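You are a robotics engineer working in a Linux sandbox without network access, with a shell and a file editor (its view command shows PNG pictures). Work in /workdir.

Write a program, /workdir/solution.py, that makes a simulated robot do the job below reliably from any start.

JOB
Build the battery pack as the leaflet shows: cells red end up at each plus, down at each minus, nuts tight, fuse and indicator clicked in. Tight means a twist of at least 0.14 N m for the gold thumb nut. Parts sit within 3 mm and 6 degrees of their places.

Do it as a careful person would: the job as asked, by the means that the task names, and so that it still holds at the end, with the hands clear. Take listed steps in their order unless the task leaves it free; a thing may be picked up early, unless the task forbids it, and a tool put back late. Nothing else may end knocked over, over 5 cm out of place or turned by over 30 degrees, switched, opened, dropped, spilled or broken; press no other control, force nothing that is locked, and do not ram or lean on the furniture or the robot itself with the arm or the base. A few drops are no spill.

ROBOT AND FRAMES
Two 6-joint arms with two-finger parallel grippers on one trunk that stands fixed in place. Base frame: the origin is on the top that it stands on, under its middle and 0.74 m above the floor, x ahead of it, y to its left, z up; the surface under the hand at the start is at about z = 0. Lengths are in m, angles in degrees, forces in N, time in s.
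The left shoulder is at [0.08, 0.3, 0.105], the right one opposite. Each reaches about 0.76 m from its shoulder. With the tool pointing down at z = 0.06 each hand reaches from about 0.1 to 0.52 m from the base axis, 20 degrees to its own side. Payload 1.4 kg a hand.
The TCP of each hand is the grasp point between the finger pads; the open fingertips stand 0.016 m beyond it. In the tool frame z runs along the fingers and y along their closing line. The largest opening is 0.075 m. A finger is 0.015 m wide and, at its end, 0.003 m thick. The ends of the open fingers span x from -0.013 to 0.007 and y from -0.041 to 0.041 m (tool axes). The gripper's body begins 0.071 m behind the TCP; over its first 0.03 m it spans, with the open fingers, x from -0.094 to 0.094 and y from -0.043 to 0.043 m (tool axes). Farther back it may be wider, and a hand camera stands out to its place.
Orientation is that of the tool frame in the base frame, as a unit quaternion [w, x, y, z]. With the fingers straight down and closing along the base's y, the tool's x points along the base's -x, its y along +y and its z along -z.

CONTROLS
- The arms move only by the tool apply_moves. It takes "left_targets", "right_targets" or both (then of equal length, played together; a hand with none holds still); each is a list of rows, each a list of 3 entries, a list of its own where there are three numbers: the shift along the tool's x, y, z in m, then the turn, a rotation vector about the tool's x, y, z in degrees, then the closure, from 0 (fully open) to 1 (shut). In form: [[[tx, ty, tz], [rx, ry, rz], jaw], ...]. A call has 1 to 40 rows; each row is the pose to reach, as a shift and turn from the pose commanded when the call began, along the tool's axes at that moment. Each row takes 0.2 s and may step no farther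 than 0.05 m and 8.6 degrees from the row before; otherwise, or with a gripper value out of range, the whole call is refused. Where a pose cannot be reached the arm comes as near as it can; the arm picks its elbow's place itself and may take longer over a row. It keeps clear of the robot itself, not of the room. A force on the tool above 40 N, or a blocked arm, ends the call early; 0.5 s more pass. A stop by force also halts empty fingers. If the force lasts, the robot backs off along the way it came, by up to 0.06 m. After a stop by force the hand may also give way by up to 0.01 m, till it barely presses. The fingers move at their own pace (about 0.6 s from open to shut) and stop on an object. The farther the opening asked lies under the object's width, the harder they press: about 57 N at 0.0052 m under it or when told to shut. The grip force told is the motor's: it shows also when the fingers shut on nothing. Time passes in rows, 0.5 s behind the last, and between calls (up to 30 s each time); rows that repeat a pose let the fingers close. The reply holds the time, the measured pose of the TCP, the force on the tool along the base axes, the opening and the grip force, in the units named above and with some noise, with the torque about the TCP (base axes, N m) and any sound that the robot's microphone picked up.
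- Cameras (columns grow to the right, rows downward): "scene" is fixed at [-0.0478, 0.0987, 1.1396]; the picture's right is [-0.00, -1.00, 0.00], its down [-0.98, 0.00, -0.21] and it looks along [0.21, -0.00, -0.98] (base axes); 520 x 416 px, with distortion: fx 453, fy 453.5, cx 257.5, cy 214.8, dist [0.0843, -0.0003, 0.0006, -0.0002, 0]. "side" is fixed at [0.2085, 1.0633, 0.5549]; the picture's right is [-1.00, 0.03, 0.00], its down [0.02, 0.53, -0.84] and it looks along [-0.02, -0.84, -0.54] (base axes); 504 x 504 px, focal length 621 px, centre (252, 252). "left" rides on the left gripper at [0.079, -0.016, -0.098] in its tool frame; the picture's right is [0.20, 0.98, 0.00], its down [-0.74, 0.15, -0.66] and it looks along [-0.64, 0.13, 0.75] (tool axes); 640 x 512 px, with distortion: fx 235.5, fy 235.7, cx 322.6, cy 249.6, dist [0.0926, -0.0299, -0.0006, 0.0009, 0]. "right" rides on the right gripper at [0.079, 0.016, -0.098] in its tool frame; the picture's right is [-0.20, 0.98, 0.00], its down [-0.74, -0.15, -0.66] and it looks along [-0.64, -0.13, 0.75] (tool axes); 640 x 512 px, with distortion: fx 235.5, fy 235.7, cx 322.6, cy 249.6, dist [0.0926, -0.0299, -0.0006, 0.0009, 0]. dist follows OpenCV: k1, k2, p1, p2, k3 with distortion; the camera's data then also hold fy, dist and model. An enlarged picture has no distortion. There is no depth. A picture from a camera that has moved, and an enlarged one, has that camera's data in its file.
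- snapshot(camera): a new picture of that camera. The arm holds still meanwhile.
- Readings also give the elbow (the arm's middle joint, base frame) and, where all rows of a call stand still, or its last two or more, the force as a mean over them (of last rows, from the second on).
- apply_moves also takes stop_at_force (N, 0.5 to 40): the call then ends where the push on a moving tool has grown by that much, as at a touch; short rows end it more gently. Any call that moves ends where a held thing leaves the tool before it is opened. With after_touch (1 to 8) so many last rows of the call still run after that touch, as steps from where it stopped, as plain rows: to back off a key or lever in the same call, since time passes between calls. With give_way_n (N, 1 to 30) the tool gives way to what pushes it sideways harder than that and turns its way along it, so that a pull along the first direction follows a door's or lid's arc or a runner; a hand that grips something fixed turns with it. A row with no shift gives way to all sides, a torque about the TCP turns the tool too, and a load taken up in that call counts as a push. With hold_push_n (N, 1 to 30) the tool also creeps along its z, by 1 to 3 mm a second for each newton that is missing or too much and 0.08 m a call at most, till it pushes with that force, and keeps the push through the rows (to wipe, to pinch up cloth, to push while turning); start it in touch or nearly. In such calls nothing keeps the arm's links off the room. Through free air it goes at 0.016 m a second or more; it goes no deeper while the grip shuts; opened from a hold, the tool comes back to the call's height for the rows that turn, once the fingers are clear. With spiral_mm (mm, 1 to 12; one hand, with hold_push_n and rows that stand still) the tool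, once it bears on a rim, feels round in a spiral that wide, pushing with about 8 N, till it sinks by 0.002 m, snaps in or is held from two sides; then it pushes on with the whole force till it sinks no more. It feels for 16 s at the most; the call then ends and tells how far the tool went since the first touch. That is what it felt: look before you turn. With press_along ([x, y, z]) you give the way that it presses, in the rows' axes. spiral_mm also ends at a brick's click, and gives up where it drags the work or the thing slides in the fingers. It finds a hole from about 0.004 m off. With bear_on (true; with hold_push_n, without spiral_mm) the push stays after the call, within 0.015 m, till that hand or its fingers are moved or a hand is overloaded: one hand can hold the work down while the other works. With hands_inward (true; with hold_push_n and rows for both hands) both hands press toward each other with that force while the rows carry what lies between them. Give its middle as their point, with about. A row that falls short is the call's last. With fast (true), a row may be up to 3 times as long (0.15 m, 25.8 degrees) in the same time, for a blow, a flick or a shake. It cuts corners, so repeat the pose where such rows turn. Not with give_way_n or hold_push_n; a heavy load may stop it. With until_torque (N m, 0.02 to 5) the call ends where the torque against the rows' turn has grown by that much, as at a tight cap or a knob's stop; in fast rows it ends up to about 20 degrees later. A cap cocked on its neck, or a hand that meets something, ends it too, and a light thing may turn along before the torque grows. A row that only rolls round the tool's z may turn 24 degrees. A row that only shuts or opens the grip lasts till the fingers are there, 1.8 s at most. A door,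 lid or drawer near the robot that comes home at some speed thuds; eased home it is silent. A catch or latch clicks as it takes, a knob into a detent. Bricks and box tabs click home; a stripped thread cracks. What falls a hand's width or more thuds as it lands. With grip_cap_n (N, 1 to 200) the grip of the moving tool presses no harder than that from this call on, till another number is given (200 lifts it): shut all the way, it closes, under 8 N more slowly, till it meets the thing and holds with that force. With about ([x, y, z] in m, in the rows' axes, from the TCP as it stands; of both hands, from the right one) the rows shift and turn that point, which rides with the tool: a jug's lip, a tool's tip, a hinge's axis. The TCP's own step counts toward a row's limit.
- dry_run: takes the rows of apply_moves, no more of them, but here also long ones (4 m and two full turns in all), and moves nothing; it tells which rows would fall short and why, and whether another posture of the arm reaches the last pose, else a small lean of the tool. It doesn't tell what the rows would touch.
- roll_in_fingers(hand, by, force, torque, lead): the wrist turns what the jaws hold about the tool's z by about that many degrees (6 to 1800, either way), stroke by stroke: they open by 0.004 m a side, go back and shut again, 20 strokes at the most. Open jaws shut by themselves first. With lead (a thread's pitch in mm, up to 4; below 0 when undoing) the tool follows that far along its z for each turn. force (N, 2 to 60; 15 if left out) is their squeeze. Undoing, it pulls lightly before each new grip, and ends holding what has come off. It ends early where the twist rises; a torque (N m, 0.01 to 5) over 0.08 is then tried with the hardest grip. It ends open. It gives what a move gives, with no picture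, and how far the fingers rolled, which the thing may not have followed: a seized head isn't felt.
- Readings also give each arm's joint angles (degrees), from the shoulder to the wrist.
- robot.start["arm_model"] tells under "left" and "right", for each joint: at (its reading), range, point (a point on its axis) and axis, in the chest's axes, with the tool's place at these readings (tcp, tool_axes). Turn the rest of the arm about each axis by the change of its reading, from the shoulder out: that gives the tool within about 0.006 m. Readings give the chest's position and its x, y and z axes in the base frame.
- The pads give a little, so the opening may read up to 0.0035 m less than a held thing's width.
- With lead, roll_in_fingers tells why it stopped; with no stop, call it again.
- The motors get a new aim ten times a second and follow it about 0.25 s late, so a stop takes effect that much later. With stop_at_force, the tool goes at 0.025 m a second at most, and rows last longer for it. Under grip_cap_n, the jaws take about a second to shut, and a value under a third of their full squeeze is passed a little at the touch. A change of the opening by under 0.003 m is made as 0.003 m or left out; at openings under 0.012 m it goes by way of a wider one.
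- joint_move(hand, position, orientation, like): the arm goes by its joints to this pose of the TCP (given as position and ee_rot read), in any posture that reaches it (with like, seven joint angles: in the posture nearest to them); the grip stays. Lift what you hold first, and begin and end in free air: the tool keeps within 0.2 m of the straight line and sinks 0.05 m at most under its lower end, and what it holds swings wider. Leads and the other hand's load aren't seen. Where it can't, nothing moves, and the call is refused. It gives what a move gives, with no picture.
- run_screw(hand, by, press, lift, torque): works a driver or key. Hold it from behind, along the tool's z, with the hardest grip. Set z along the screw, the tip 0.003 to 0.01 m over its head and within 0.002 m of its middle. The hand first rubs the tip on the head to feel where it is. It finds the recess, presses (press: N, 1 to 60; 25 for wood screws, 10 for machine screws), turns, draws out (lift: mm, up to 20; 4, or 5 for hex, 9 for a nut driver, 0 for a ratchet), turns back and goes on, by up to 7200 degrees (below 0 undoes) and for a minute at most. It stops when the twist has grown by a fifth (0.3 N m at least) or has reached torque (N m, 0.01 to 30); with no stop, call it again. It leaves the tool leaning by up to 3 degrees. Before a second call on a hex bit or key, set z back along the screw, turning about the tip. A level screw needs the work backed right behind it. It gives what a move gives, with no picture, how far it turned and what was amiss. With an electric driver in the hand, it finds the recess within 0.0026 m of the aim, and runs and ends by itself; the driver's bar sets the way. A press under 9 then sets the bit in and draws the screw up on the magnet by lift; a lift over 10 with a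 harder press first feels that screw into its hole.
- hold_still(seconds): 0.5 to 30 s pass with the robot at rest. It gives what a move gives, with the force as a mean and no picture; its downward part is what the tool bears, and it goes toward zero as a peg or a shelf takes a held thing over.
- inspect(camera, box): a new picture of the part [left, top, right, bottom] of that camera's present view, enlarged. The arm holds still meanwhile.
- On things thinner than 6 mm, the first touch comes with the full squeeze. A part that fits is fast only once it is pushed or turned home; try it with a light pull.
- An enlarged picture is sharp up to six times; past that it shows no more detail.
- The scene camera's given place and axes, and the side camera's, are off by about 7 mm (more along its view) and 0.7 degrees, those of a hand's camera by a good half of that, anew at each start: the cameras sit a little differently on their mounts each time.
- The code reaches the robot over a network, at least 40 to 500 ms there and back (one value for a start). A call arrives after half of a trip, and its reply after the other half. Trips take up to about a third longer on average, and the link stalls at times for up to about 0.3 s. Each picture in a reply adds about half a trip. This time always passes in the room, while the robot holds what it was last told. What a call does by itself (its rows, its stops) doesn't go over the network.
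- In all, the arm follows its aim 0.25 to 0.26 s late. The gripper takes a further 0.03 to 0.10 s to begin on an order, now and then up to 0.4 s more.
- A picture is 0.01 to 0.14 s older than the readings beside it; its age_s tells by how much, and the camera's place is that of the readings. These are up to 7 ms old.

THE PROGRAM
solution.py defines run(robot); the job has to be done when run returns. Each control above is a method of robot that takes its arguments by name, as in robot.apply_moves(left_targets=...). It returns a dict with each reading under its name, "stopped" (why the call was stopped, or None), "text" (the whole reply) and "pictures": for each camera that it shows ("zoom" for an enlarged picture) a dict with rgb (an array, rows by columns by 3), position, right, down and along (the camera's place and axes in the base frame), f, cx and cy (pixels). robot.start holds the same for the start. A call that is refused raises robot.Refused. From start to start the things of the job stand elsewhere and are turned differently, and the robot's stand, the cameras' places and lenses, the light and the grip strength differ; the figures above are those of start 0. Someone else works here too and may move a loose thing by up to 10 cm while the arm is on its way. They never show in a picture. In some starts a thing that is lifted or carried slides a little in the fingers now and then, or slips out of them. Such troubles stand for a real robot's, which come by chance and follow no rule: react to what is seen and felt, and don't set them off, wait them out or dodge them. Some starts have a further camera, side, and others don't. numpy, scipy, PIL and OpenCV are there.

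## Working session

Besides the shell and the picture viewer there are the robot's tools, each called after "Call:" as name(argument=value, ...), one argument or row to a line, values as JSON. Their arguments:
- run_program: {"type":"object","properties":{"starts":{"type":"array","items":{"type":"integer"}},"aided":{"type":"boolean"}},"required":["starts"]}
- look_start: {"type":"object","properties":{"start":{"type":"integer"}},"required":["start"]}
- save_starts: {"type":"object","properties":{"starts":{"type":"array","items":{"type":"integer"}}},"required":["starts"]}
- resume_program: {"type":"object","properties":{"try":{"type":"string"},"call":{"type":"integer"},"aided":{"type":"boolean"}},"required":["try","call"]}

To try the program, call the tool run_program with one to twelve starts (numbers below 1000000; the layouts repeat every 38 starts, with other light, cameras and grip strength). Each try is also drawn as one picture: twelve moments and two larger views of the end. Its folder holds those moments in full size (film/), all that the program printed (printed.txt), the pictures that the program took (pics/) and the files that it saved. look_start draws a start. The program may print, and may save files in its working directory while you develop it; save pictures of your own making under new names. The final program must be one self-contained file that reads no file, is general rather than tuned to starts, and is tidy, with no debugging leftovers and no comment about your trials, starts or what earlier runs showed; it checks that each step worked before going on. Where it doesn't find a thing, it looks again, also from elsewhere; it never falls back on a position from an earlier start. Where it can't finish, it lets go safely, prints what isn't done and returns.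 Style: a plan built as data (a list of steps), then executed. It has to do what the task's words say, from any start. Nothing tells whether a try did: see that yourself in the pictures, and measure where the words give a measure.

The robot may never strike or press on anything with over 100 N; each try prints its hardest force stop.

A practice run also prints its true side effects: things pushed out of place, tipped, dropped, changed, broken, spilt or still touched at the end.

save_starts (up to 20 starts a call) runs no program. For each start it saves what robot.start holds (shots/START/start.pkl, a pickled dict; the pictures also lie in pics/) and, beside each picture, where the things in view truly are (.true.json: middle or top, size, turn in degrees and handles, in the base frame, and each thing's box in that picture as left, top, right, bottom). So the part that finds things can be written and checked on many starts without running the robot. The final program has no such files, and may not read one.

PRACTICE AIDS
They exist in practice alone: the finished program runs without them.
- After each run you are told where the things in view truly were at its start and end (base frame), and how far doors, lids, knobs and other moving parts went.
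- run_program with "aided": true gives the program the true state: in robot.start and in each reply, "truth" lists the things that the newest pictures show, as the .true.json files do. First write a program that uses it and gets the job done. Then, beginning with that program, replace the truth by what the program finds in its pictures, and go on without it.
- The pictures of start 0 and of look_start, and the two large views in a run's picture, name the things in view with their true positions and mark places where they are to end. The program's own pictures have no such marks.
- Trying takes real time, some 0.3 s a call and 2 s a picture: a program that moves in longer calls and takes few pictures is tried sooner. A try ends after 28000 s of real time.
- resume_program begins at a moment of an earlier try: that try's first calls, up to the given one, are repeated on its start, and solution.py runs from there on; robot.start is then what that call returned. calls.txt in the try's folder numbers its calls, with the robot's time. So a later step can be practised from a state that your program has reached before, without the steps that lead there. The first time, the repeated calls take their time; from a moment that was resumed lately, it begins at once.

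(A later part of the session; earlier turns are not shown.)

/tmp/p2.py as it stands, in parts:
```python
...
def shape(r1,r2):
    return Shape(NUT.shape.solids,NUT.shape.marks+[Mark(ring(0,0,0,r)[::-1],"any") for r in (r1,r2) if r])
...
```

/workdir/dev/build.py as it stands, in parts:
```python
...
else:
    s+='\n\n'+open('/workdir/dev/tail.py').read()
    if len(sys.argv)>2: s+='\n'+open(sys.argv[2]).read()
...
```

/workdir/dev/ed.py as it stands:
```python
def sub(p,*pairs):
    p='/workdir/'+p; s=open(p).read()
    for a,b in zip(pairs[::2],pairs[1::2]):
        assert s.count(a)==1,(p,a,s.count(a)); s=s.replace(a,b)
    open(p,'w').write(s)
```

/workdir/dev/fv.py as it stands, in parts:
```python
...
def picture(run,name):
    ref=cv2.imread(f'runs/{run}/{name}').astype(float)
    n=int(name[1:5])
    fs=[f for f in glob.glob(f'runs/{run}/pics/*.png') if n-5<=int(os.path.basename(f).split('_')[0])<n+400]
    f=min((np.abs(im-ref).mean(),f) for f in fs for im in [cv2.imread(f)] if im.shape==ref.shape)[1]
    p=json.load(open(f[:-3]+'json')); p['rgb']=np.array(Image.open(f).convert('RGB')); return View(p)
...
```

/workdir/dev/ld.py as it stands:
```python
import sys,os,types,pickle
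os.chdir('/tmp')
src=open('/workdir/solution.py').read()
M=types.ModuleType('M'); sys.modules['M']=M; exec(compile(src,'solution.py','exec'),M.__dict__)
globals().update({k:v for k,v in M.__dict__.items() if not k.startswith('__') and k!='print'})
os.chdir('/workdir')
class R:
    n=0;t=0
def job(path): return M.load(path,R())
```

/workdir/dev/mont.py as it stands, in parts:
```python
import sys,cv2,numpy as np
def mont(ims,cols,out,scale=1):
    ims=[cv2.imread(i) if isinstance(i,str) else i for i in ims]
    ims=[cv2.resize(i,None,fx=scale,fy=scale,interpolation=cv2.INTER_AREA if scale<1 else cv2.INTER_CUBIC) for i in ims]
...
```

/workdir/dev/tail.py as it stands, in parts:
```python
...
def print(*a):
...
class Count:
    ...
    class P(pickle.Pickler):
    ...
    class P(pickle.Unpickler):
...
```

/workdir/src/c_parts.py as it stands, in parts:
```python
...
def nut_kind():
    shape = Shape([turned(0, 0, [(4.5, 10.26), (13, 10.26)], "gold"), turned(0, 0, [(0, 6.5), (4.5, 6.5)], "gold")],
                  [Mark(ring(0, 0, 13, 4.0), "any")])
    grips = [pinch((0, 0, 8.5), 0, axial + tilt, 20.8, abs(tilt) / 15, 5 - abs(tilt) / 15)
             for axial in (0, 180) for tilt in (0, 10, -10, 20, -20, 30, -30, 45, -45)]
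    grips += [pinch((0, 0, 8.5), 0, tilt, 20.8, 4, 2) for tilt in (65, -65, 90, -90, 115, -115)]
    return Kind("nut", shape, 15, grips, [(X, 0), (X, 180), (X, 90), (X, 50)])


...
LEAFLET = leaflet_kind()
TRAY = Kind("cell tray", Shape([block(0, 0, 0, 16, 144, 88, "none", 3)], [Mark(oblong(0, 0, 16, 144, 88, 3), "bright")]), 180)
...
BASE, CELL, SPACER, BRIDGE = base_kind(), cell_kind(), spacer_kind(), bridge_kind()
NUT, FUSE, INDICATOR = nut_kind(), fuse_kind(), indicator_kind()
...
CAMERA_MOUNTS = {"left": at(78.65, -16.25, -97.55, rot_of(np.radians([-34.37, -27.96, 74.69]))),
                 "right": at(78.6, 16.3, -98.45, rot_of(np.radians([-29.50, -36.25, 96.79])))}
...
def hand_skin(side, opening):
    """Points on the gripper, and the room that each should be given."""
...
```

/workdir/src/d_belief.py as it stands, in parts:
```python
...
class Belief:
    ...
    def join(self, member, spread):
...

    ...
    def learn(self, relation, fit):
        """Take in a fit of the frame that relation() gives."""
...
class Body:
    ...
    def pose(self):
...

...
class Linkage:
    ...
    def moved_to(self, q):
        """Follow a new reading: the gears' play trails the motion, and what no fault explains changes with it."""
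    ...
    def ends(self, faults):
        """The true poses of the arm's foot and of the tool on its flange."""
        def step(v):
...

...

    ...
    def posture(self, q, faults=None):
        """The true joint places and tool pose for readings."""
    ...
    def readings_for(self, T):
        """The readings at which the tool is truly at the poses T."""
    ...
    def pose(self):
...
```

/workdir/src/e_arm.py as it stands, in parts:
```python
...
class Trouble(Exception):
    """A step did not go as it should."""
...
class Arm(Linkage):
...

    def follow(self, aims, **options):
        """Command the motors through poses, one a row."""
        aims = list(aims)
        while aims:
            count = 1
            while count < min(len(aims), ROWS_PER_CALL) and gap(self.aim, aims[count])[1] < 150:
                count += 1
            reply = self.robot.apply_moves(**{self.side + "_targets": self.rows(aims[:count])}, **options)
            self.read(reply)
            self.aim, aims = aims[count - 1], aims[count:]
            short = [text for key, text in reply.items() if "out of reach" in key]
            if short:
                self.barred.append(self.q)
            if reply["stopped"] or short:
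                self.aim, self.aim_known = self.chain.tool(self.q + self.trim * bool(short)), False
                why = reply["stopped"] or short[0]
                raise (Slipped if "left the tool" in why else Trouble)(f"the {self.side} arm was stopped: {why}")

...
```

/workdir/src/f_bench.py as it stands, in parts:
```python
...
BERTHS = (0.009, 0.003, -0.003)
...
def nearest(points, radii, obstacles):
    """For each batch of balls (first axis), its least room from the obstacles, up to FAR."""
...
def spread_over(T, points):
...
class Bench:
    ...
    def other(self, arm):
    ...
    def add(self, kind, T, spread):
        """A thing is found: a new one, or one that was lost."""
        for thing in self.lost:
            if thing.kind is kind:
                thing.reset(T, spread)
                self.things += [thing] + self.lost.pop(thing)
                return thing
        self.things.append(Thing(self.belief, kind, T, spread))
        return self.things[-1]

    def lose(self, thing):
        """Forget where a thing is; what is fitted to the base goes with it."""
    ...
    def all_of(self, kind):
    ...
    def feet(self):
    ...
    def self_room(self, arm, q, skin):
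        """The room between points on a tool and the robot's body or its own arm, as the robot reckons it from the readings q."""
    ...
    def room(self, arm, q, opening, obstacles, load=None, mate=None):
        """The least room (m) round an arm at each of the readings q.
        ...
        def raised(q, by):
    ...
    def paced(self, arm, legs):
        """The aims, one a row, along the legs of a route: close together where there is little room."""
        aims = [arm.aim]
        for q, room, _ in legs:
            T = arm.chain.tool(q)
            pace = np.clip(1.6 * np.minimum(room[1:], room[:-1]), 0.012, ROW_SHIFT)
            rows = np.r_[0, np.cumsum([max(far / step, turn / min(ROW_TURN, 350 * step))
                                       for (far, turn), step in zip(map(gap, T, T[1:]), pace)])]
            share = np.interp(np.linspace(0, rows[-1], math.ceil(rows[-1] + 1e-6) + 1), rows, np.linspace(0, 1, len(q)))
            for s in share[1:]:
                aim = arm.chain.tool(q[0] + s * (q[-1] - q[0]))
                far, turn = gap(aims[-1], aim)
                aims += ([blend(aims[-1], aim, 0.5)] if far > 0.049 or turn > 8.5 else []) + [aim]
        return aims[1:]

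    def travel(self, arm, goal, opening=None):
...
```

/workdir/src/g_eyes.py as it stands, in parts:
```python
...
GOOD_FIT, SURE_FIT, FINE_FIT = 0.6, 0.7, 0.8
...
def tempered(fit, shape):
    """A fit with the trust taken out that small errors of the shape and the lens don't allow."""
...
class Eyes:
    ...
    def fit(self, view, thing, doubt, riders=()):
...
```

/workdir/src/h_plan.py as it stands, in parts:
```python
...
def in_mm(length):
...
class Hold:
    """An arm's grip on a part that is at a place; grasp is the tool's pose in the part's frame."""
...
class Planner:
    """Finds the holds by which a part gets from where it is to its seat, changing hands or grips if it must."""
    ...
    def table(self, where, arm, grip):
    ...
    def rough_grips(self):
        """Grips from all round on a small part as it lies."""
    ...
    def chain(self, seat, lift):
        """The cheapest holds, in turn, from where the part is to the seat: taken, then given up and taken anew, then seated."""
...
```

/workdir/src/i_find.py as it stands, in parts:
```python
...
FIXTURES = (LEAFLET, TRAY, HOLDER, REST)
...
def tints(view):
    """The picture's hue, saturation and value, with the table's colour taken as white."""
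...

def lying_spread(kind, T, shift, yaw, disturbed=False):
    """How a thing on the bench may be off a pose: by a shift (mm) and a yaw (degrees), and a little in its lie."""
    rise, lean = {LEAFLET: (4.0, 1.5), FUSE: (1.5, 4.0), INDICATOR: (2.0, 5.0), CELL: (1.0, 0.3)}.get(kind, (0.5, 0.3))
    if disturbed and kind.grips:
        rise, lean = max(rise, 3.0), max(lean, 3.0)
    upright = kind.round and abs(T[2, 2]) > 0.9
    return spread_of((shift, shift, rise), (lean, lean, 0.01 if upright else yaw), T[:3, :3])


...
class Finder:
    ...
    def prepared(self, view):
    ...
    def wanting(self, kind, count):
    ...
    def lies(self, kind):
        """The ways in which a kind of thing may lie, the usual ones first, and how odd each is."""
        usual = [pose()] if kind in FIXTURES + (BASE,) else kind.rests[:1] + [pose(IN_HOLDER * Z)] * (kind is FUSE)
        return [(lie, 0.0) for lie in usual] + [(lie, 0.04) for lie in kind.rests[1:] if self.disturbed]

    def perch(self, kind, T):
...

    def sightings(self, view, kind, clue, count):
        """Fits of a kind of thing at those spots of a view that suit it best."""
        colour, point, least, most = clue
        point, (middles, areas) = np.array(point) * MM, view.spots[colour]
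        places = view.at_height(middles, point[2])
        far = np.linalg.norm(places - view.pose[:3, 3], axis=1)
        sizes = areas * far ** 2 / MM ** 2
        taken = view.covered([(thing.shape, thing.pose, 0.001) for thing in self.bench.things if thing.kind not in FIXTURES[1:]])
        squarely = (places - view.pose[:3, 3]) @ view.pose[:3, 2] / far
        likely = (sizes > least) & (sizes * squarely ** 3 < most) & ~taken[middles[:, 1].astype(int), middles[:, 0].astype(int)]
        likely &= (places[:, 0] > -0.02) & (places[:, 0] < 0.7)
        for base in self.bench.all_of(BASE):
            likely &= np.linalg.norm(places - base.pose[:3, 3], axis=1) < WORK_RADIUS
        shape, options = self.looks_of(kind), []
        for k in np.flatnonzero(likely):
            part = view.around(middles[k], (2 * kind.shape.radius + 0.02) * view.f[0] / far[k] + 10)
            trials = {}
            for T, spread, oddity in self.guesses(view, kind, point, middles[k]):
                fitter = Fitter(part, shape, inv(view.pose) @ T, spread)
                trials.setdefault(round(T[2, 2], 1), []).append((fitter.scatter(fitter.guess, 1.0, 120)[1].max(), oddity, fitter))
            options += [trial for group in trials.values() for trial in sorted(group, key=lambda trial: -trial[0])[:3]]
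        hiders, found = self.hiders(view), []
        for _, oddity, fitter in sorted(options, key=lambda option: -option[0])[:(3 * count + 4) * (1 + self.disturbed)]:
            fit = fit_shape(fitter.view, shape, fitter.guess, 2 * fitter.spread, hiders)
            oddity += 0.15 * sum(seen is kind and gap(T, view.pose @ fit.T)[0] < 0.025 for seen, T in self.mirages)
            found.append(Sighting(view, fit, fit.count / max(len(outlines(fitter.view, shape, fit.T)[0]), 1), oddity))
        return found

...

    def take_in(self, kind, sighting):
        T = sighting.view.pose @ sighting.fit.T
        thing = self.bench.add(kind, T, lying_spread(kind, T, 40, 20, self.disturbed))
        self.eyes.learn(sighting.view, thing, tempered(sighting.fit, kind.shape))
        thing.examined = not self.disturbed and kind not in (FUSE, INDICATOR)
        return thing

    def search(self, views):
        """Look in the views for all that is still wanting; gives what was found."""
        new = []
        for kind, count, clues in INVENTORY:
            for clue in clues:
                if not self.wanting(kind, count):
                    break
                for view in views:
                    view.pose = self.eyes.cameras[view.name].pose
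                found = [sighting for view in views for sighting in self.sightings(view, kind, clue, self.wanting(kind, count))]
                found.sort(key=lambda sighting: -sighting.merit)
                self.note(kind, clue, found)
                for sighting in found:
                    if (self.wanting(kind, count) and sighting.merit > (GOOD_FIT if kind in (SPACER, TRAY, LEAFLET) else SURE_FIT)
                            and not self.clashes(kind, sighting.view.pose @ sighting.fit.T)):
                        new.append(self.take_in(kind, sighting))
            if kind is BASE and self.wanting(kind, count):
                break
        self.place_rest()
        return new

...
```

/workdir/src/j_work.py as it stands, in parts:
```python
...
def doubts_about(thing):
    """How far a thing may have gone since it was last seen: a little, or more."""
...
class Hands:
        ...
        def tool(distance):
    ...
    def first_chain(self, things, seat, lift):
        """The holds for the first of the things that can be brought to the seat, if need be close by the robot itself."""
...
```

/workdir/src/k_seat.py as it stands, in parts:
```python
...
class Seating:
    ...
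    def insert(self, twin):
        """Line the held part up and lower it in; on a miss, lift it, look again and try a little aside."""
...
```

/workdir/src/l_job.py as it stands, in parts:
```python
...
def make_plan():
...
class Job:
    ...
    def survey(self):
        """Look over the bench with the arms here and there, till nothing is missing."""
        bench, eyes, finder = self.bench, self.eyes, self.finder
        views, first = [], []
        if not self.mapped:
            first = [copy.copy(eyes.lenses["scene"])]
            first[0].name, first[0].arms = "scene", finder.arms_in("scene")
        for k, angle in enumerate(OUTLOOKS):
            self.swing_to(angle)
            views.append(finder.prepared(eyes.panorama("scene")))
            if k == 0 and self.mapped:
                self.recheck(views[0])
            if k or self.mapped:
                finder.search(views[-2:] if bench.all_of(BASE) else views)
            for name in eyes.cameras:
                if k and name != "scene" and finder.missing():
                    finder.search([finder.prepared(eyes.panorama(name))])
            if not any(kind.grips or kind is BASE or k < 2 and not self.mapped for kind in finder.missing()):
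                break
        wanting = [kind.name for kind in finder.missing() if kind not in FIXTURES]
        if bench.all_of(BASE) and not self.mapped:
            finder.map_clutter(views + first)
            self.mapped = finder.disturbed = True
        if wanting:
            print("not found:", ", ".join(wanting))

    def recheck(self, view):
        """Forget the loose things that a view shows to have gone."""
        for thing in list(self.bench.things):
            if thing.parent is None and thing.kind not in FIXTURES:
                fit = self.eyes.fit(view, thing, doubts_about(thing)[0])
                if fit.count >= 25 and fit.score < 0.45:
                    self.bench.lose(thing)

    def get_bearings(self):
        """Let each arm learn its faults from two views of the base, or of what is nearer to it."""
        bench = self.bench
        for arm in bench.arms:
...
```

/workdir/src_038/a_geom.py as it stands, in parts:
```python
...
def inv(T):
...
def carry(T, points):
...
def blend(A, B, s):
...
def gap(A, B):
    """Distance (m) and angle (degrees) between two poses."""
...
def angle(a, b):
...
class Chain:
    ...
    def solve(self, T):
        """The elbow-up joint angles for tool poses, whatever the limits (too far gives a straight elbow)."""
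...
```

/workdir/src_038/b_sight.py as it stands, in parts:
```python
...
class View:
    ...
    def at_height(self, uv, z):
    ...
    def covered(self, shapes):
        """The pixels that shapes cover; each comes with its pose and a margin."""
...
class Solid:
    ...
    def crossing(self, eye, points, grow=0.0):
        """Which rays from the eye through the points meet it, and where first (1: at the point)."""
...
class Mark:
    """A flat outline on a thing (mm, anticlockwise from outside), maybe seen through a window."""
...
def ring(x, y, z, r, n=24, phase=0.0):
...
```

```bash
cd /workdir; cat > /tmp/e2.py <<'EOF'
import sys; sys.path.insert(0,'/workdir/dev')
from ed import sub
sub('src/c_parts.py','''[Mark(ring(0, 0, 13, 4.0), "any")])''','''[Mark(ring(0, 0, 13, 4.0), "any")] + [Mark(ring(0, 0, 0, r)[::-1], "any") for r in (6.3, 3.3)])''')
sub('src/i_find.py','''        """The ways in which a kind of thing may lie, the usual ones first, and how odd each is."""
''','''        """The ways in which a kind of thing may lie, the usual ones first, and how odd each is.

        A nut that lies collar up also looks much like an upright one, but not the other way round."""
''','''[(lie, 0.04) for lie in kind.rests[1:] if self.disturbed]''','''[(lie, -0.12 if kind is NUT and lie[2, 2] < -0.9 else 0.04)
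                                                 for lie in kind.rests[1:] if self.disturbed]''',
'''                    if (self.wanting(kind, count) and sighting.merit > (GOOD_FIT if kind in (SPACER, TRAY, LEAFLET) else SURE_FIT)
''','''                    enough = GOOD_FIT if kind in (SPACER, TRAY, LEAFLET) else SURE_FIT
                    if (self.wanting(kind, count) and min(sighting.merit, sighting.fit.score) > enough
''')
sub('src/e_arm.py','''    def follow(self, aims, **options):
        """Command the motors through poses, one a row."""
        aims = list(aims)
''','''    def spaced(self, aims, stretch):
        """The aims, with more between any that are farther apart than a row may step."""
        spaced = [self.aim]
        for aim in aims:
            far, turn = gap(spaced[-1], aim)
            count = int(max(far / 0.049, turn / 8.5) / stretch) + 1
            spaced += [blend(spaced[-1], aim, k / count) for k in range(1, count)] + [aim]
        return spaced[1:]

    def follow(self, aims, **options):
        """Command the motors through poses, one a row."""
        aims = self.spaced(aims, 3 if options.get("fast") else 1)
''')
sub('src/f_bench.py','''        aims = [arm.aim]
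''','''        aims = []
''','''            for s in share[1:]:
                aim = arm.chain.tool(q[0] + s * (q[-1] - q[0]))
                far, turn = gap(aims[-1], aim)
                aims += ([blend(aims[-1], aim, 0.5)] if far > 0.049 or turn > 8.5 else []) + [aim]
        return aims[1:]
''','''            aims += list(arm.chain.tool(q[0] + np.outer(share[1:], q[-1] - q[0])))
        return aims
''')
EOF
python3 /tmp/e2.py; python3 dev/build.py; awk '/STEP 11/,0' runs/040_start31/log.txt | cut -c1-170 | head -12; grep -n "found" runs/040_start31/log.txt | cut -c1-200| head; ls runs/040_start31/s11*; awk '/STEP 2/,0' runs/040_start3/log.txt | grep -v "creep" | cut -c1-170 | head -64; cat dev/why.py
```

```text
2902 lines
c861 t1124 STEP 11 fuse clicked in real 1345
c867 t1133   find fuse orange left 0.85@0.14,0.37 0.85@0.14,0.37 0.69@0.15,0.36 0.69@0.21,0.32
c867 t1133   found ['fuse'] missing []
c867 t1133 >>> fuse clicked in: no hand can take the fuse
c871 t1144 >>> fuse clicked in: no hand can take the fuse
c875 t1152 >>> fuse clicked in: no hand can take the fuse
c879 t1160 >>> fuse clicked in: no hand can take the fuse
c883 t1168 >>> fuse clicked in: no hand can take the fuse
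c887 t1176 >>> fuse clicked in: no hand can take the fuse
c891 t1184 >>> fuse clicked in: no hand can take the fuse
c895 t1192 >>> fuse clicked in: no hand can take the fuse
c895 t1192 >>> gave up: no hand can take the fuse
12:c28 t17   found ['leaflet', 'base', 'bridge', 'spacer', 'cell tray', 'cell', 'cell', 'cell', 'cell', 'cell', 'cell', 'indicator', 'fuse holder', 'nut', 'nut'] missing ['fuse']
13:c37 t17   found [] missing ['fuse']
15:c46 t17   found ['fuse'] missing []
390:c867 t1133   found ['fuse'] missing []
runs/040_start31/s11_861.pkl
c113 t135 STEP 2 cell red end up at plus 3 real 135
c113 t135   plan cell [318.06 268.47   4.  ] L+0@53 0.5 1s
c116 t139     look l cel 0.87/123 d0.6 a0.1
c119 t141     look l cel 0.88/124 d0.5 a0.1
c124 t147     gripped w 17.0 F 58
c125 t149    !! apply_moves {} stopped in row 6 (left hand): the held thing left the tool; the commanded pose is now the measured one
c125 t149 >>> cell red end up at plus 3: the left arm was stopped: stopped in row 6 (left hand): the held thing left the tool; the commanded pose is now the measured one
c141 t157   find cell red scene 0.91@0.32,0.27 -0.04@0.38,0.29 -0.04@0.37,0.32 -0.04@0.34,0.33
c141 t157   found ['cell'] missing []
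c144 t164   found [] missing ['cell']
c144 t164 >>> cell red end up at plus 3: the cell is not where it was
c159 t172   find cell red scene 0.72@0.32,0.27 -0.04@0.37,0.32 -0.04@0.38,0.29 -0.04@0.34,0.33
c159 t172   found ['cell'] missing []
c162 t178   found [] missing ['cell']
c162 t178 >>> cell red end up at plus 3: the cell is not where it was
c177 t186   find cell red scene 0.61@0.32,0.27 -0.04@0.38,0.29 -0.04@0.37,0.32 -0.04@0.34,0.33
c177 t186   found [] missing ['cell']
c190 t196   find cell red scene 0.61@0.32,0.27 0.61@0.32,0.27 -0.04@0.38,0.29 -0.04@0.37,0.32
c190 t196   found [] missing ['cell']
c199 t196   find cell red left 0.37@0.30,-0.19 0.35@0.29,-0.19 0.34@0.29,-0.19 0.21@0.25,-0.05
c199 t196   found [] missing ['cell']
c208 t196   find cell red right 0.10@0.31,0.25 -0.04@0.39,0.44 -0.04@0.41,0.43 -0.04@0.35,0.33
c208 t196   found [] missing ['cell']
c217 t196   find cell red side 0.66@0.33,0.27 0.58@0.45,0.16 0.52@0.30,-0.20 0.51@0.31,-0.20
c217 t196   found [] missing ['cell']
c230 t215   find cell red scene 0.61@0.32,0.27 0.61@0.32,0.27 -0.04@0.38,0.29 -0.04@0.37,0.32
c230 t215   found [] missing ['cell']
c239 t215   find cell red left 0.64@0.32,0.27 0.03@0.39,0.25 -0.04@0.43,0.28 -0.04@0.42,0.30
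c239 t215   found [] missing ['cell']
c248 t215   found [] missing ['cell']
c257 t215   find cell red side 0.66@0.33,0.27 0.58@0.45,0.16 0.48@0.29,-0.20 0.47@0.30,-0.21
c257 t215   found [] missing ['cell']
c270 t235   find cell red scene 0.61@0.32,0.27 0.57@0.32,0.27 -0.04@0.38,0.29 -0.04@0.37,0.32
c270 t235   found [] missing ['cell']
c279 t235   find cell red left 0.39@0.30,-0.19 0.38@0.32,-0.19 0.23@0.30,-0.14 0.21@0.34,-0.17
c279 t235   found [] missing ['cell']
c288 t235   find cell red right -0.04@0.40,0.46 -0.04@0.43,0.44 -0.04@0.44,0.39 -0.04@0.39,0.41
c288 t235   found [] missing ['cell']
c297 t235   find cell red side 0.66@0.33,0.27 0.58@0.45,0.16 0.47@0.43,0.12 0.38@0.37,0.12
c297 t235   found [] missing ['cell']
c312 t260   find cell red scene 0.57@0.32,0.27 0.57@0.32,0.27 -0.04@0.37,0.32 -0.04@0.38,0.29
c312 t260   found [] missing ['cell']
c321 t260   found [] missing ['cell']
c330 t260   found [] missing ['cell']
c339 t260   find cell red side 0.66@0.33,0.27 0.59@0.45,0.16 0.46@0.43,0.12 0.42@0.37,0.11
c339 t260   found [] missing ['cell']
c352 t281   find cell red scene 0.57@0.32,0.27 0.57@0.32,0.27 -0.04@0.37,0.32 -0.04@0.38,0.29
c352 t281   found [] missing ['cell']
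c361 t281   find cell red left 0.65@0.32,0.27 0.31@0.29,-0.20 0.30@0.29,-0.19 0.29@0.29,-0.20
c361 t281   found [] missing ['cell']
c370 t281   found [] missing ['cell']
c379 t281   find cell red side 0.66@0.33,0.27 0.58@0.45,0.16 0.50@0.31,-0.20 0.47@0.30,-0.20
c379 t281   found [] missing ['cell']
c392 t299   find cell red scene 0.61@0.32,0.27 0.57@0.32,0.27 -0.04@0.38,0.29 -0.04@0.37,0.32
c392 t299   found [] missing ['cell']
c401 t299   find cell red left 0.64@0.32,0.27 0.23@0.37,0.23 0.06@0.43,0.27 -0.04@0.42,0.22
c401 t299   found [] missing ['cell']
c410 t299   found [] missing ['cell']
c419 t299   find cell red side 0.66@0.33,0.27 0.58@0.45,0.16 0.53@0.31,-0.20 0.48@0.31,-0.20
c419 t299   found [] missing ['cell']
c419 t299 >>> not found: cell
c419 t299   plan cell [370.48 278.68   4.17] L+0@53 0.5 1s
c424 t316     look l cel 0.85/123 d0.1 a0.1
c427 t318     look l cel 0.89/123 d0.3 a0.0
from off import *
def why(b,th,top=6):
    out=[]
    for a in b.arms:
        for g in th.kind.grips:
            best=None
            for tw in th.kind.twins:
                h=Hold(a,g,th.pose,tw,0); q=a.readings_for(np.array([raised(h.tool,z) for z in (0,.012,.026,.035)])); jr=a.chain.room(q).min()
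                if jr<-6: continue
                r={'self/table':b.room(a,q,in_mm(h.opening),[]).min()}
                if r['self/table']<-.02: continue
                nm=['pole','clutter']+[t.kind.name for t in b.things]
                for n,o in zip(nm,b.obstacles()):
                    x=b.room(a,q,in_mm(h.opening),[o]).min()
                    if x<r['self/table']-1e-6: r[n]=x
                k=min(r,key=r.get); J,T=a.posture(q); low=(spread_over(T,hand_skin(a.side,in_mm(h.opening))[0])[...,2]-hand_skin(a.side,in_mm(h.opening))[1]).min()
                sc=min(jr-2,r[k]*1000+1.2)
                if best is None or sc>best[0]: best=(sc,'%s joint %.0f(%d) %s %.1f (table %.1f)'%(name(h),jr,np.minimum(q-a.chain.limits[:,0],a.chain.limits[:,1]-q).min(0).argmin(),k,r[k]*1000,low*1000))
            if best: out.append(best)
    for s,t in sorted(out,reverse=True)[:top]: print('   ',t)
if __name__=='__main__':
  kind={k.name:k for k in KN.values()}[sys.argv[1]]
  for n in map(int,sys.argv[2:]):
    j=Job(Fake(n)); b=j.bench; fill(b,truth(n))
    for k in (CELL,SPACER,BRIDGE)+((NUT,) if kind is not NUT else ())+((FUSE,) if kind is INDICATOR else ()): b.things=[t for t in b.things if t.kind is not k]
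    for th in b.all_of(kind):
        print(n,th.pose[:3,3]*1000,'yaw %.0f tilt %.0f'%(yaw_of(th.pose),angle(th.pose[:3,2],Z)),[(t.kind.name,(carry(inv(flat(*th.pose[:2,3],0,yaw_of(th.pose))),t.pose[:3,3])*1000).round()[:2]) for t in b.things if t is not th and gap(t.pose,th.pose)[0]<.12]); why(b,th,5)
```

```bash
cd /workdir; python3 dev/mont.py view/m.png 3 0.8 runs/040_start3/f0144.jpg runs/040_start3/f0162.jpg runs/040_start31/f0867.jpg; OMP_NUM_THREADS=1 python3 - <<'EOF'
import sys; sys.path.insert(0,'/workdir/dev')
from fv import *
j=job('/workdir/runs/040_start3/s2_113.pkl')
for n in('f0144','f0162'):
    v=picture('040_start3',n+'.jpg'); arm=j.bench.arms[0]; arm.moved_to(arm.chain.solve(v.told@inv(CAMERA_MOUNTS['left']))); v.name='left'; v.pose=arm.camera.pose
    v=j.finder.prepared(v); mid,a=v.spots['red']; pl=v.at_height(mid,.06)
    print(mid,pl,a*np.linalg.norm(pl-v.pose[:3,3],axis=1)**2*1e6, v.pose[:3,3])
    h,s,val=tints(v); print(h[256,320],s[256,320],val[256,320])
EOF
```

```text
[[301.76 307.33]
 [171.13 318.61]
 [244.21 411.17]
 [361.59 409.17]] [[0.32 0.27 0.06]
 [0.33 0.21 0.06]
 [0.38 0.23 0.06]
 [0.37 0.28 0.06]] [358.   355.96 322.64 253.96] [0.18 0.34 0.18]
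182.7616 0.7057872 0.6757338
[[308.33 315.08]
 [183.53 358.87]
 [412.36 385.05]
 [296.16 414.07]] [[0.32 0.27 0.06]
 [0.33 0.21 0.06]
 [0.37 0.28 0.06]
 [0.38 0.23 0.06]] [388.01 461.8  222.33 367.12] [0.18 0.35 0.16]
180.81366 0.6881886 0.6350183
```

View /workdir/view/m.png

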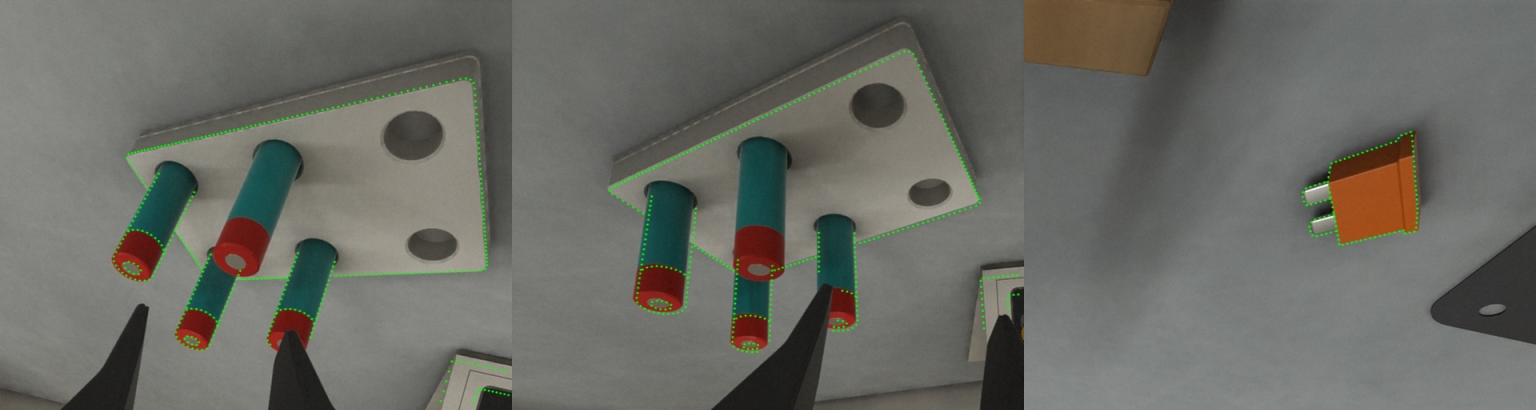

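```bash
cd /workdir; cat > /tmp/e3.py <<'EOF'
import sys; sys.path.insert(0,'/workdir/dev')
from ed import sub
sub('src/i_find.py','''        taken = view.covered([(thing.shape, thing.pose, 0.001) for thing in self.bench.things if thing.kind not in FIXTURES[1:]])
''','',
''' & ~taken[middles[:, 1].astype(int), middles[:, 0].astype(int)]
''',''' & self.unclaimed(view.pose[:3, 3], places)
''',
'''    def sightings(self, view''','''    def unclaimed(self, eye, places):
        """Which places have no known part at them or before them, and no leaflet behind them."""
        free, far = np.ones(len(places), bool), np.linalg.norm(places - eye, axis=1)
        for thing in self.bench.things:
            back = inv(thing.pose)
            for solid in () if thing.kind in FIXTURES[1:] else thing.shape.solids:
                hit, first = solid.crossing(carry(back, eye), carry(back, places), 0.001)
                free &= ~(hit & ((first < 1 + 0.015 / far) | (thing.kind is LEAFLET)))
        return free

    def sightings(self, view''')
sub('src/f_bench.py','for thing in self.lost:\n            if thing.kind is kind','for thing in reversed(self.lost):\n            if thing.kind is kind')
sub('src/l_job.py','''                bench.lose(thing)
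                if thing not in self.finder.search([view]):
                    self.finder.mirages.append((thing.kind, thing.pose))
                    raise Trouble(f"the {thing.kind.name} is not where it was")
''','''                fit = self.eyes.fit(view, thing, doubts_about(thing)[1])
                bench.lose(thing)
                if thing not in self.finder.search([view]):
                    if fit.score < FINE_FIT or fit.count < 25:
                        self.finder.mirages.append((thing.kind, thing.pose))
                        raise Trouble(f"the {thing.kind.name} is not where it was")
                    self.finder.take_in(thing.kind, view, fit)
''',
'''        if wanting:
            print(''','''        if wanting:
            finder.mirages.clear()
            print(''')
sub('src/i_find.py','''    def take_in(self, kind, sighting):
        T = sighting.view.pose @ sighting.fit.T
''','''    def take_in(self, kind, view, fit):
        T = view.pose @ fit.T
''','self.eyes.learn(sighting.view, thing, tempered(sighting.fit, kind.shape))','self.eyes.learn(view, thing, tempered(fit, kind.shape))',
'self.take_in(kind, sighting)','self.take_in(kind, sighting.view, sighting.fit)')
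EOF
python3 /tmp/e3.py; python3 dev/build.py; cat > /tmp/w.py <<'EOF'
import sys; sys.path.insert(0,'/workdir/dev')
from ld import *
j=job('/workdir/runs/040_start31/s11_861.pkl'); b=j.bench; th=b.all_of(FUSE)[0]
print(th.pose.round(3)); print([(t.kind.name,t.pose[:3,3].round(3)) for t in b.things if gap(t.pose,th.pose)[0]<.16])
for a in b.arms: print(a.side,a.faults[:6]*1000,a.faults[6:12],a.ends(a.faults)[0][:3,3])
H=b.clutter.field[...,0]<0
for x in range(8,24): print(''.join('#' if H[x,y] else '.' for y in range(120,148)))
for berth in BERTHS:
  b.berth=berth; P=Planner(b,th); out=[]
  for a in b.arms:
    for g in list(FUSE.grips)+list(P.rough_grips()):
      for tw in FUSE.twins[:1 if g.rough else 2]:
        h=Hold(a,g,th.pose,tw,0); q=a.readings_for(np.array([raised(h.tool,z) for z in (0,.012,.026,.035)])); jr=a.chain.room(q).min()
        if jr<-3: continue
        o=in_mm(h.opening); sk,mg=hand_skin(a.side,o); J,T=a.posture(q); pts=spread_over(T,sk)
        r={'table':(pts[...,2]-mg).min(),'feet':nearest(pts,berth-.004,b.feet()).min(),'self':b.self_room(a,q,sk).min(),'clut':nearest(pts,mg,[(b.clutter,pose())]).min(),'things':nearest(pts,mg,[(t.shape,t.pose) for t in b.things]).min()}
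        out.append((min(jr-2,min(r.values())*1000+1.2),a.side,g.rough,'tilt %.0f'%angle(h.tool[:3,2],-Z),'j %.0f'%jr,{k:round(float(v)*1000,1) for k,v in r.items()}))
  out.sort(key=lambda o:-o[0]); print(berth)
  for o in out[:5]: print('  ',o)
EOF
OMP_NUM_THREADS=1 python3 /tmp/w.py
```

```text
2915 lines
[[ 0.63  0.03 -0.78  0.14]
 [-0.78  0.02 -0.63  0.38]
 [-0.    1.    0.03  0.  ]
 [ 0.    0.    0.    1.  ]]
[('fuse holder', array([ 0.15,  0.23, -0.  ])), ('rest', array([ 0.25,  0.27, -0.  ])), ('fuse', array([0.14, 0.38, 0.  ]))]
left [ -1.88   4.82  -0.81   1.12 -13.38   4.92] [-0.31  0.32 -0.52  0.78 -1.18 -1.45] [-0.  0. -0.]
right [-13.83   8.82  -1.05   2.02  -7.08  -1.99] [ 1.09 -0.04 -2.08 -1.96  2.04 -3.72] [-0.01  0.01 -0.  ]
............................
............................
............................
............................
............................
............................
............................
............................
............................
............................
........................#...
........................#...
.........................#..
............................
............................
............................
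0.009
   (np.float64(1.5492659926313483), 'left', True, 'tilt 30', 'j 16', {'table': 1.0, 'feet': 13.3, 'self': 0.3, 'clut': 30.0, 'things': 4.2})
   (np.float64(-5.400403942417543), 'left', True, 'tilt 30', 'j 15', {'table': 1.0, 'feet': 16.2, 'self': -6.6, 'clut': 26.1, 'things': 5.5})
   (np.float64(-5.809882417996207), 'left', True, 'tilt 15', 'j 18', {'table': 1.5, 'feet': 4.0, 'self': -7.0, 'clut': 26.1, 'things': 8.5})
   (np.float64(-6.433570898451068), 'left', True, 'tilt 30', 'j 16', {'table': 1.1, 'feet': 2.9, 'self': -7.6, 'clut': 30.0, 'things': 2.7})
   (np.float64(-6.5771674611692), 'left', True, 'tilt 15', 'j 18', {'table': 1.5, 'feet': -3.5, 'self': -7.8, 'clut': 10.0, 'things': 7.7})
0.003
   (np.float64(2.242578267240437), 'left', True, 'tilt 30', 'j 16', {'table': 1.0, 'feet': 19.3, 'self': 6.3, 'clut': 30.0, 'things': 4.2})
   (np.float64(0.5995960575824564), 'left', True, 'tilt 30', 'j 15', {'table': 1.0, 'feet': 22.2, 'self': -0.6, 'clut': 26.1, 'things': 5.5})
   (np.float64(0.19011758200379192), 'left', True, 'tilt 15', 'j 18', {'table': 1.5, 'feet': 10.0, 'self': -1.0, 'clut': 26.1, 'things': 8.5})
   (np.float64(-0.4335708984510689), 'left', True, 'tilt 30', 'j 16', {'table': 1.1, 'feet': 8.9, 'self': -1.6, 'clut': 30.0, 'things': 2.7})
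   (np.float64(-0.5771674611692006), 'left', True, 'tilt 15', 'j 18', {'table': 1.5, 'feet': 2.5, 'self': -1.8, 'clut': 10.0, 'things': 7.7})
-0.003
   (np.float64(2.678869372397103), 'left', True, 'tilt 15', 'j 18', {'table': 1.5, 'feet': 13.5, 'self': 3.1, 'clut': 30.0, 'things': 8.5})
   (np.float64(2.6740535912804893), 'left', True, 'tilt 15', 'j 18', {'table': 1.5, 'feet': 16.0, 'self': 5.0, 'clut': 26.1, 'things': 8.5})
   (np.float64(2.6583393219191542), 'left', True, 'tilt 15', 'j 18', {'table': 1.5, 'feet': 8.5, 'self': 4.2, 'clut': 10.0, 'things': 7.7})
   (np.float64(2.2509794676061867), 'left', True, 'tilt 30', 'j 16', {'table': 1.1, 'feet': 14.9, 'self': 4.4, 'clut': 30.0, 'things': 2.7})
   (np.float64(2.242578267240437), 'left', True, 'tilt 30', 'j 16', {'table': 1.0, 'feet': 25.3, 'self': 12.3, 'clut': 30.0, 'things': 4.2})
```

```bash
cd /workdir; cat > /tmp/w2.py <<'EOF'
import sys; sys.path.insert(0,'/workdir/dev')
from fv import *
j=job('/workdir/runs/040_start31/s11_861.pkl'); b=j.bench; th=b.all_of(FUSE)[0]; j.finder.mirages=[]
v=picture('040_start31','f0867.jpg'); arm=b.arms[0]; arm.moved_to(arm.chain.solve(v.told@inv(CAMERA_MOUNTS['left']))); v.name='left'; v.pose=arm.camera.pose
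print(arm.q); b.lose(th); j.finder.search([j.finder.prepared(v)])
print((th.pose[:3,3]*1000).round(1),th.pose[2,:3].round(2),'low',carry(th.pose,th.shape.corners)[:,2].min()*1000, 'mid',carry(th.pose,th.shape.middle)*1000)
st=make_plan()[11]
try: print([ (h.arm.side,h.grip.rough) for h in j.hands.first_chain([th],b.all_of(BRIDGE)[0].pose@st.seat,st.clear)[0]],b.berth)
except Trouble as e: print(e)
EOF
OMP_NUM_THREADS=1 python3 /tmp/w2.py
```

```text
[ -9.11 -44.3  136.17  58.55 113.16  64.17]
[140.3 372.7   1.3] [-0.08  1.    0.01] low -4.306483367322509 mid [131.02 365.11   1.41]
no hand can take the fuse
```

```bash
cd /workdir; cat > /tmp/e4.py <<'EOF'
import sys; sys.path.insert(0,'/workdir/dev')
from ed import sub
sub('src/i_find.py','''        T = view.pose @ fit.T
        thing = self.bench.add(kind, T, lying_spread(kind, T, 40, 20, self.disturbed))
''','''        """Add a thing that was found; a part that has nothing else to rest on rests on the table."""
        T = view.pose @ fit.T
        corners = carry(T, kind.shape.corners)
        alone = nearest(corners[None], np.zeros(1), [(other.shape, other.pose) for other in self.bench.things])[0] > 0.006
        on_table = self.disturbed and bool(kind.grips) and corners[:, 2].min() < (0.006 if alone else 0)
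        T = raised(T, -corners[:, 2].min() * on_table)
        thing = self.bench.add(kind, T, lying_spread(kind, T, 40, 20, self.disturbed, on_table))
''',
'def lying_spread(kind, T, shift, yaw, disturbed=False):','def lying_spread(kind, T, shift, yaw, disturbed, on_table=False):',
'''        rise, lean = max(rise, 3.0), max(lean, 3.0)
''','''        rise, lean = (0.5, 2.0) if on_table else (3.0, max(lean, 3.0))
''')
EOF
python3 /tmp/e4.py; python3 dev/build.py;  OMP_NUM_THREADS=1 python3 /tmp/w2.py; grep -n "def lying_spread" -A9 src/i_find.py
```

```text
2920 lines
[ -9.11 -44.3  136.17  58.55 113.16  64.17]
[141.1 370.7   5.3] [-0.06  1.   -0.  ] low -0.29050761209098613 mid [131.77 363.2    5.22]
[('left', True), ('left', True), ('left', False), ('left', False), ('right', False), ('right', False)] 0.003
62:def lying_spread(kind, T, shift, yaw, disturbed, on_table=False):
63-    """How a thing on the bench may be off a pose: by a shift (mm) and a yaw (degrees), and a little in its lie."""
64-    rise, lean = {LEAFLET: (4.0, 1.5), FUSE: (1.5, 4.0), INDICATOR: (2.0, 5.0), CELL: (1.0, 0.3)}.get(kind, (0.5, 0.3))
65-    if disturbed and kind.grips:
66-        rise, lean = (0.5, 2.0) if on_table else (3.0, max(lean, 3.0))
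67-    upright = kind.round and abs(T[2, 2]) > 0.9
68-    return spread_of((shift, shift, rise), (lean, lean, 0.01 if upright else yaw), T[:3, :3])
69-
70-
71-class Sighting:
```

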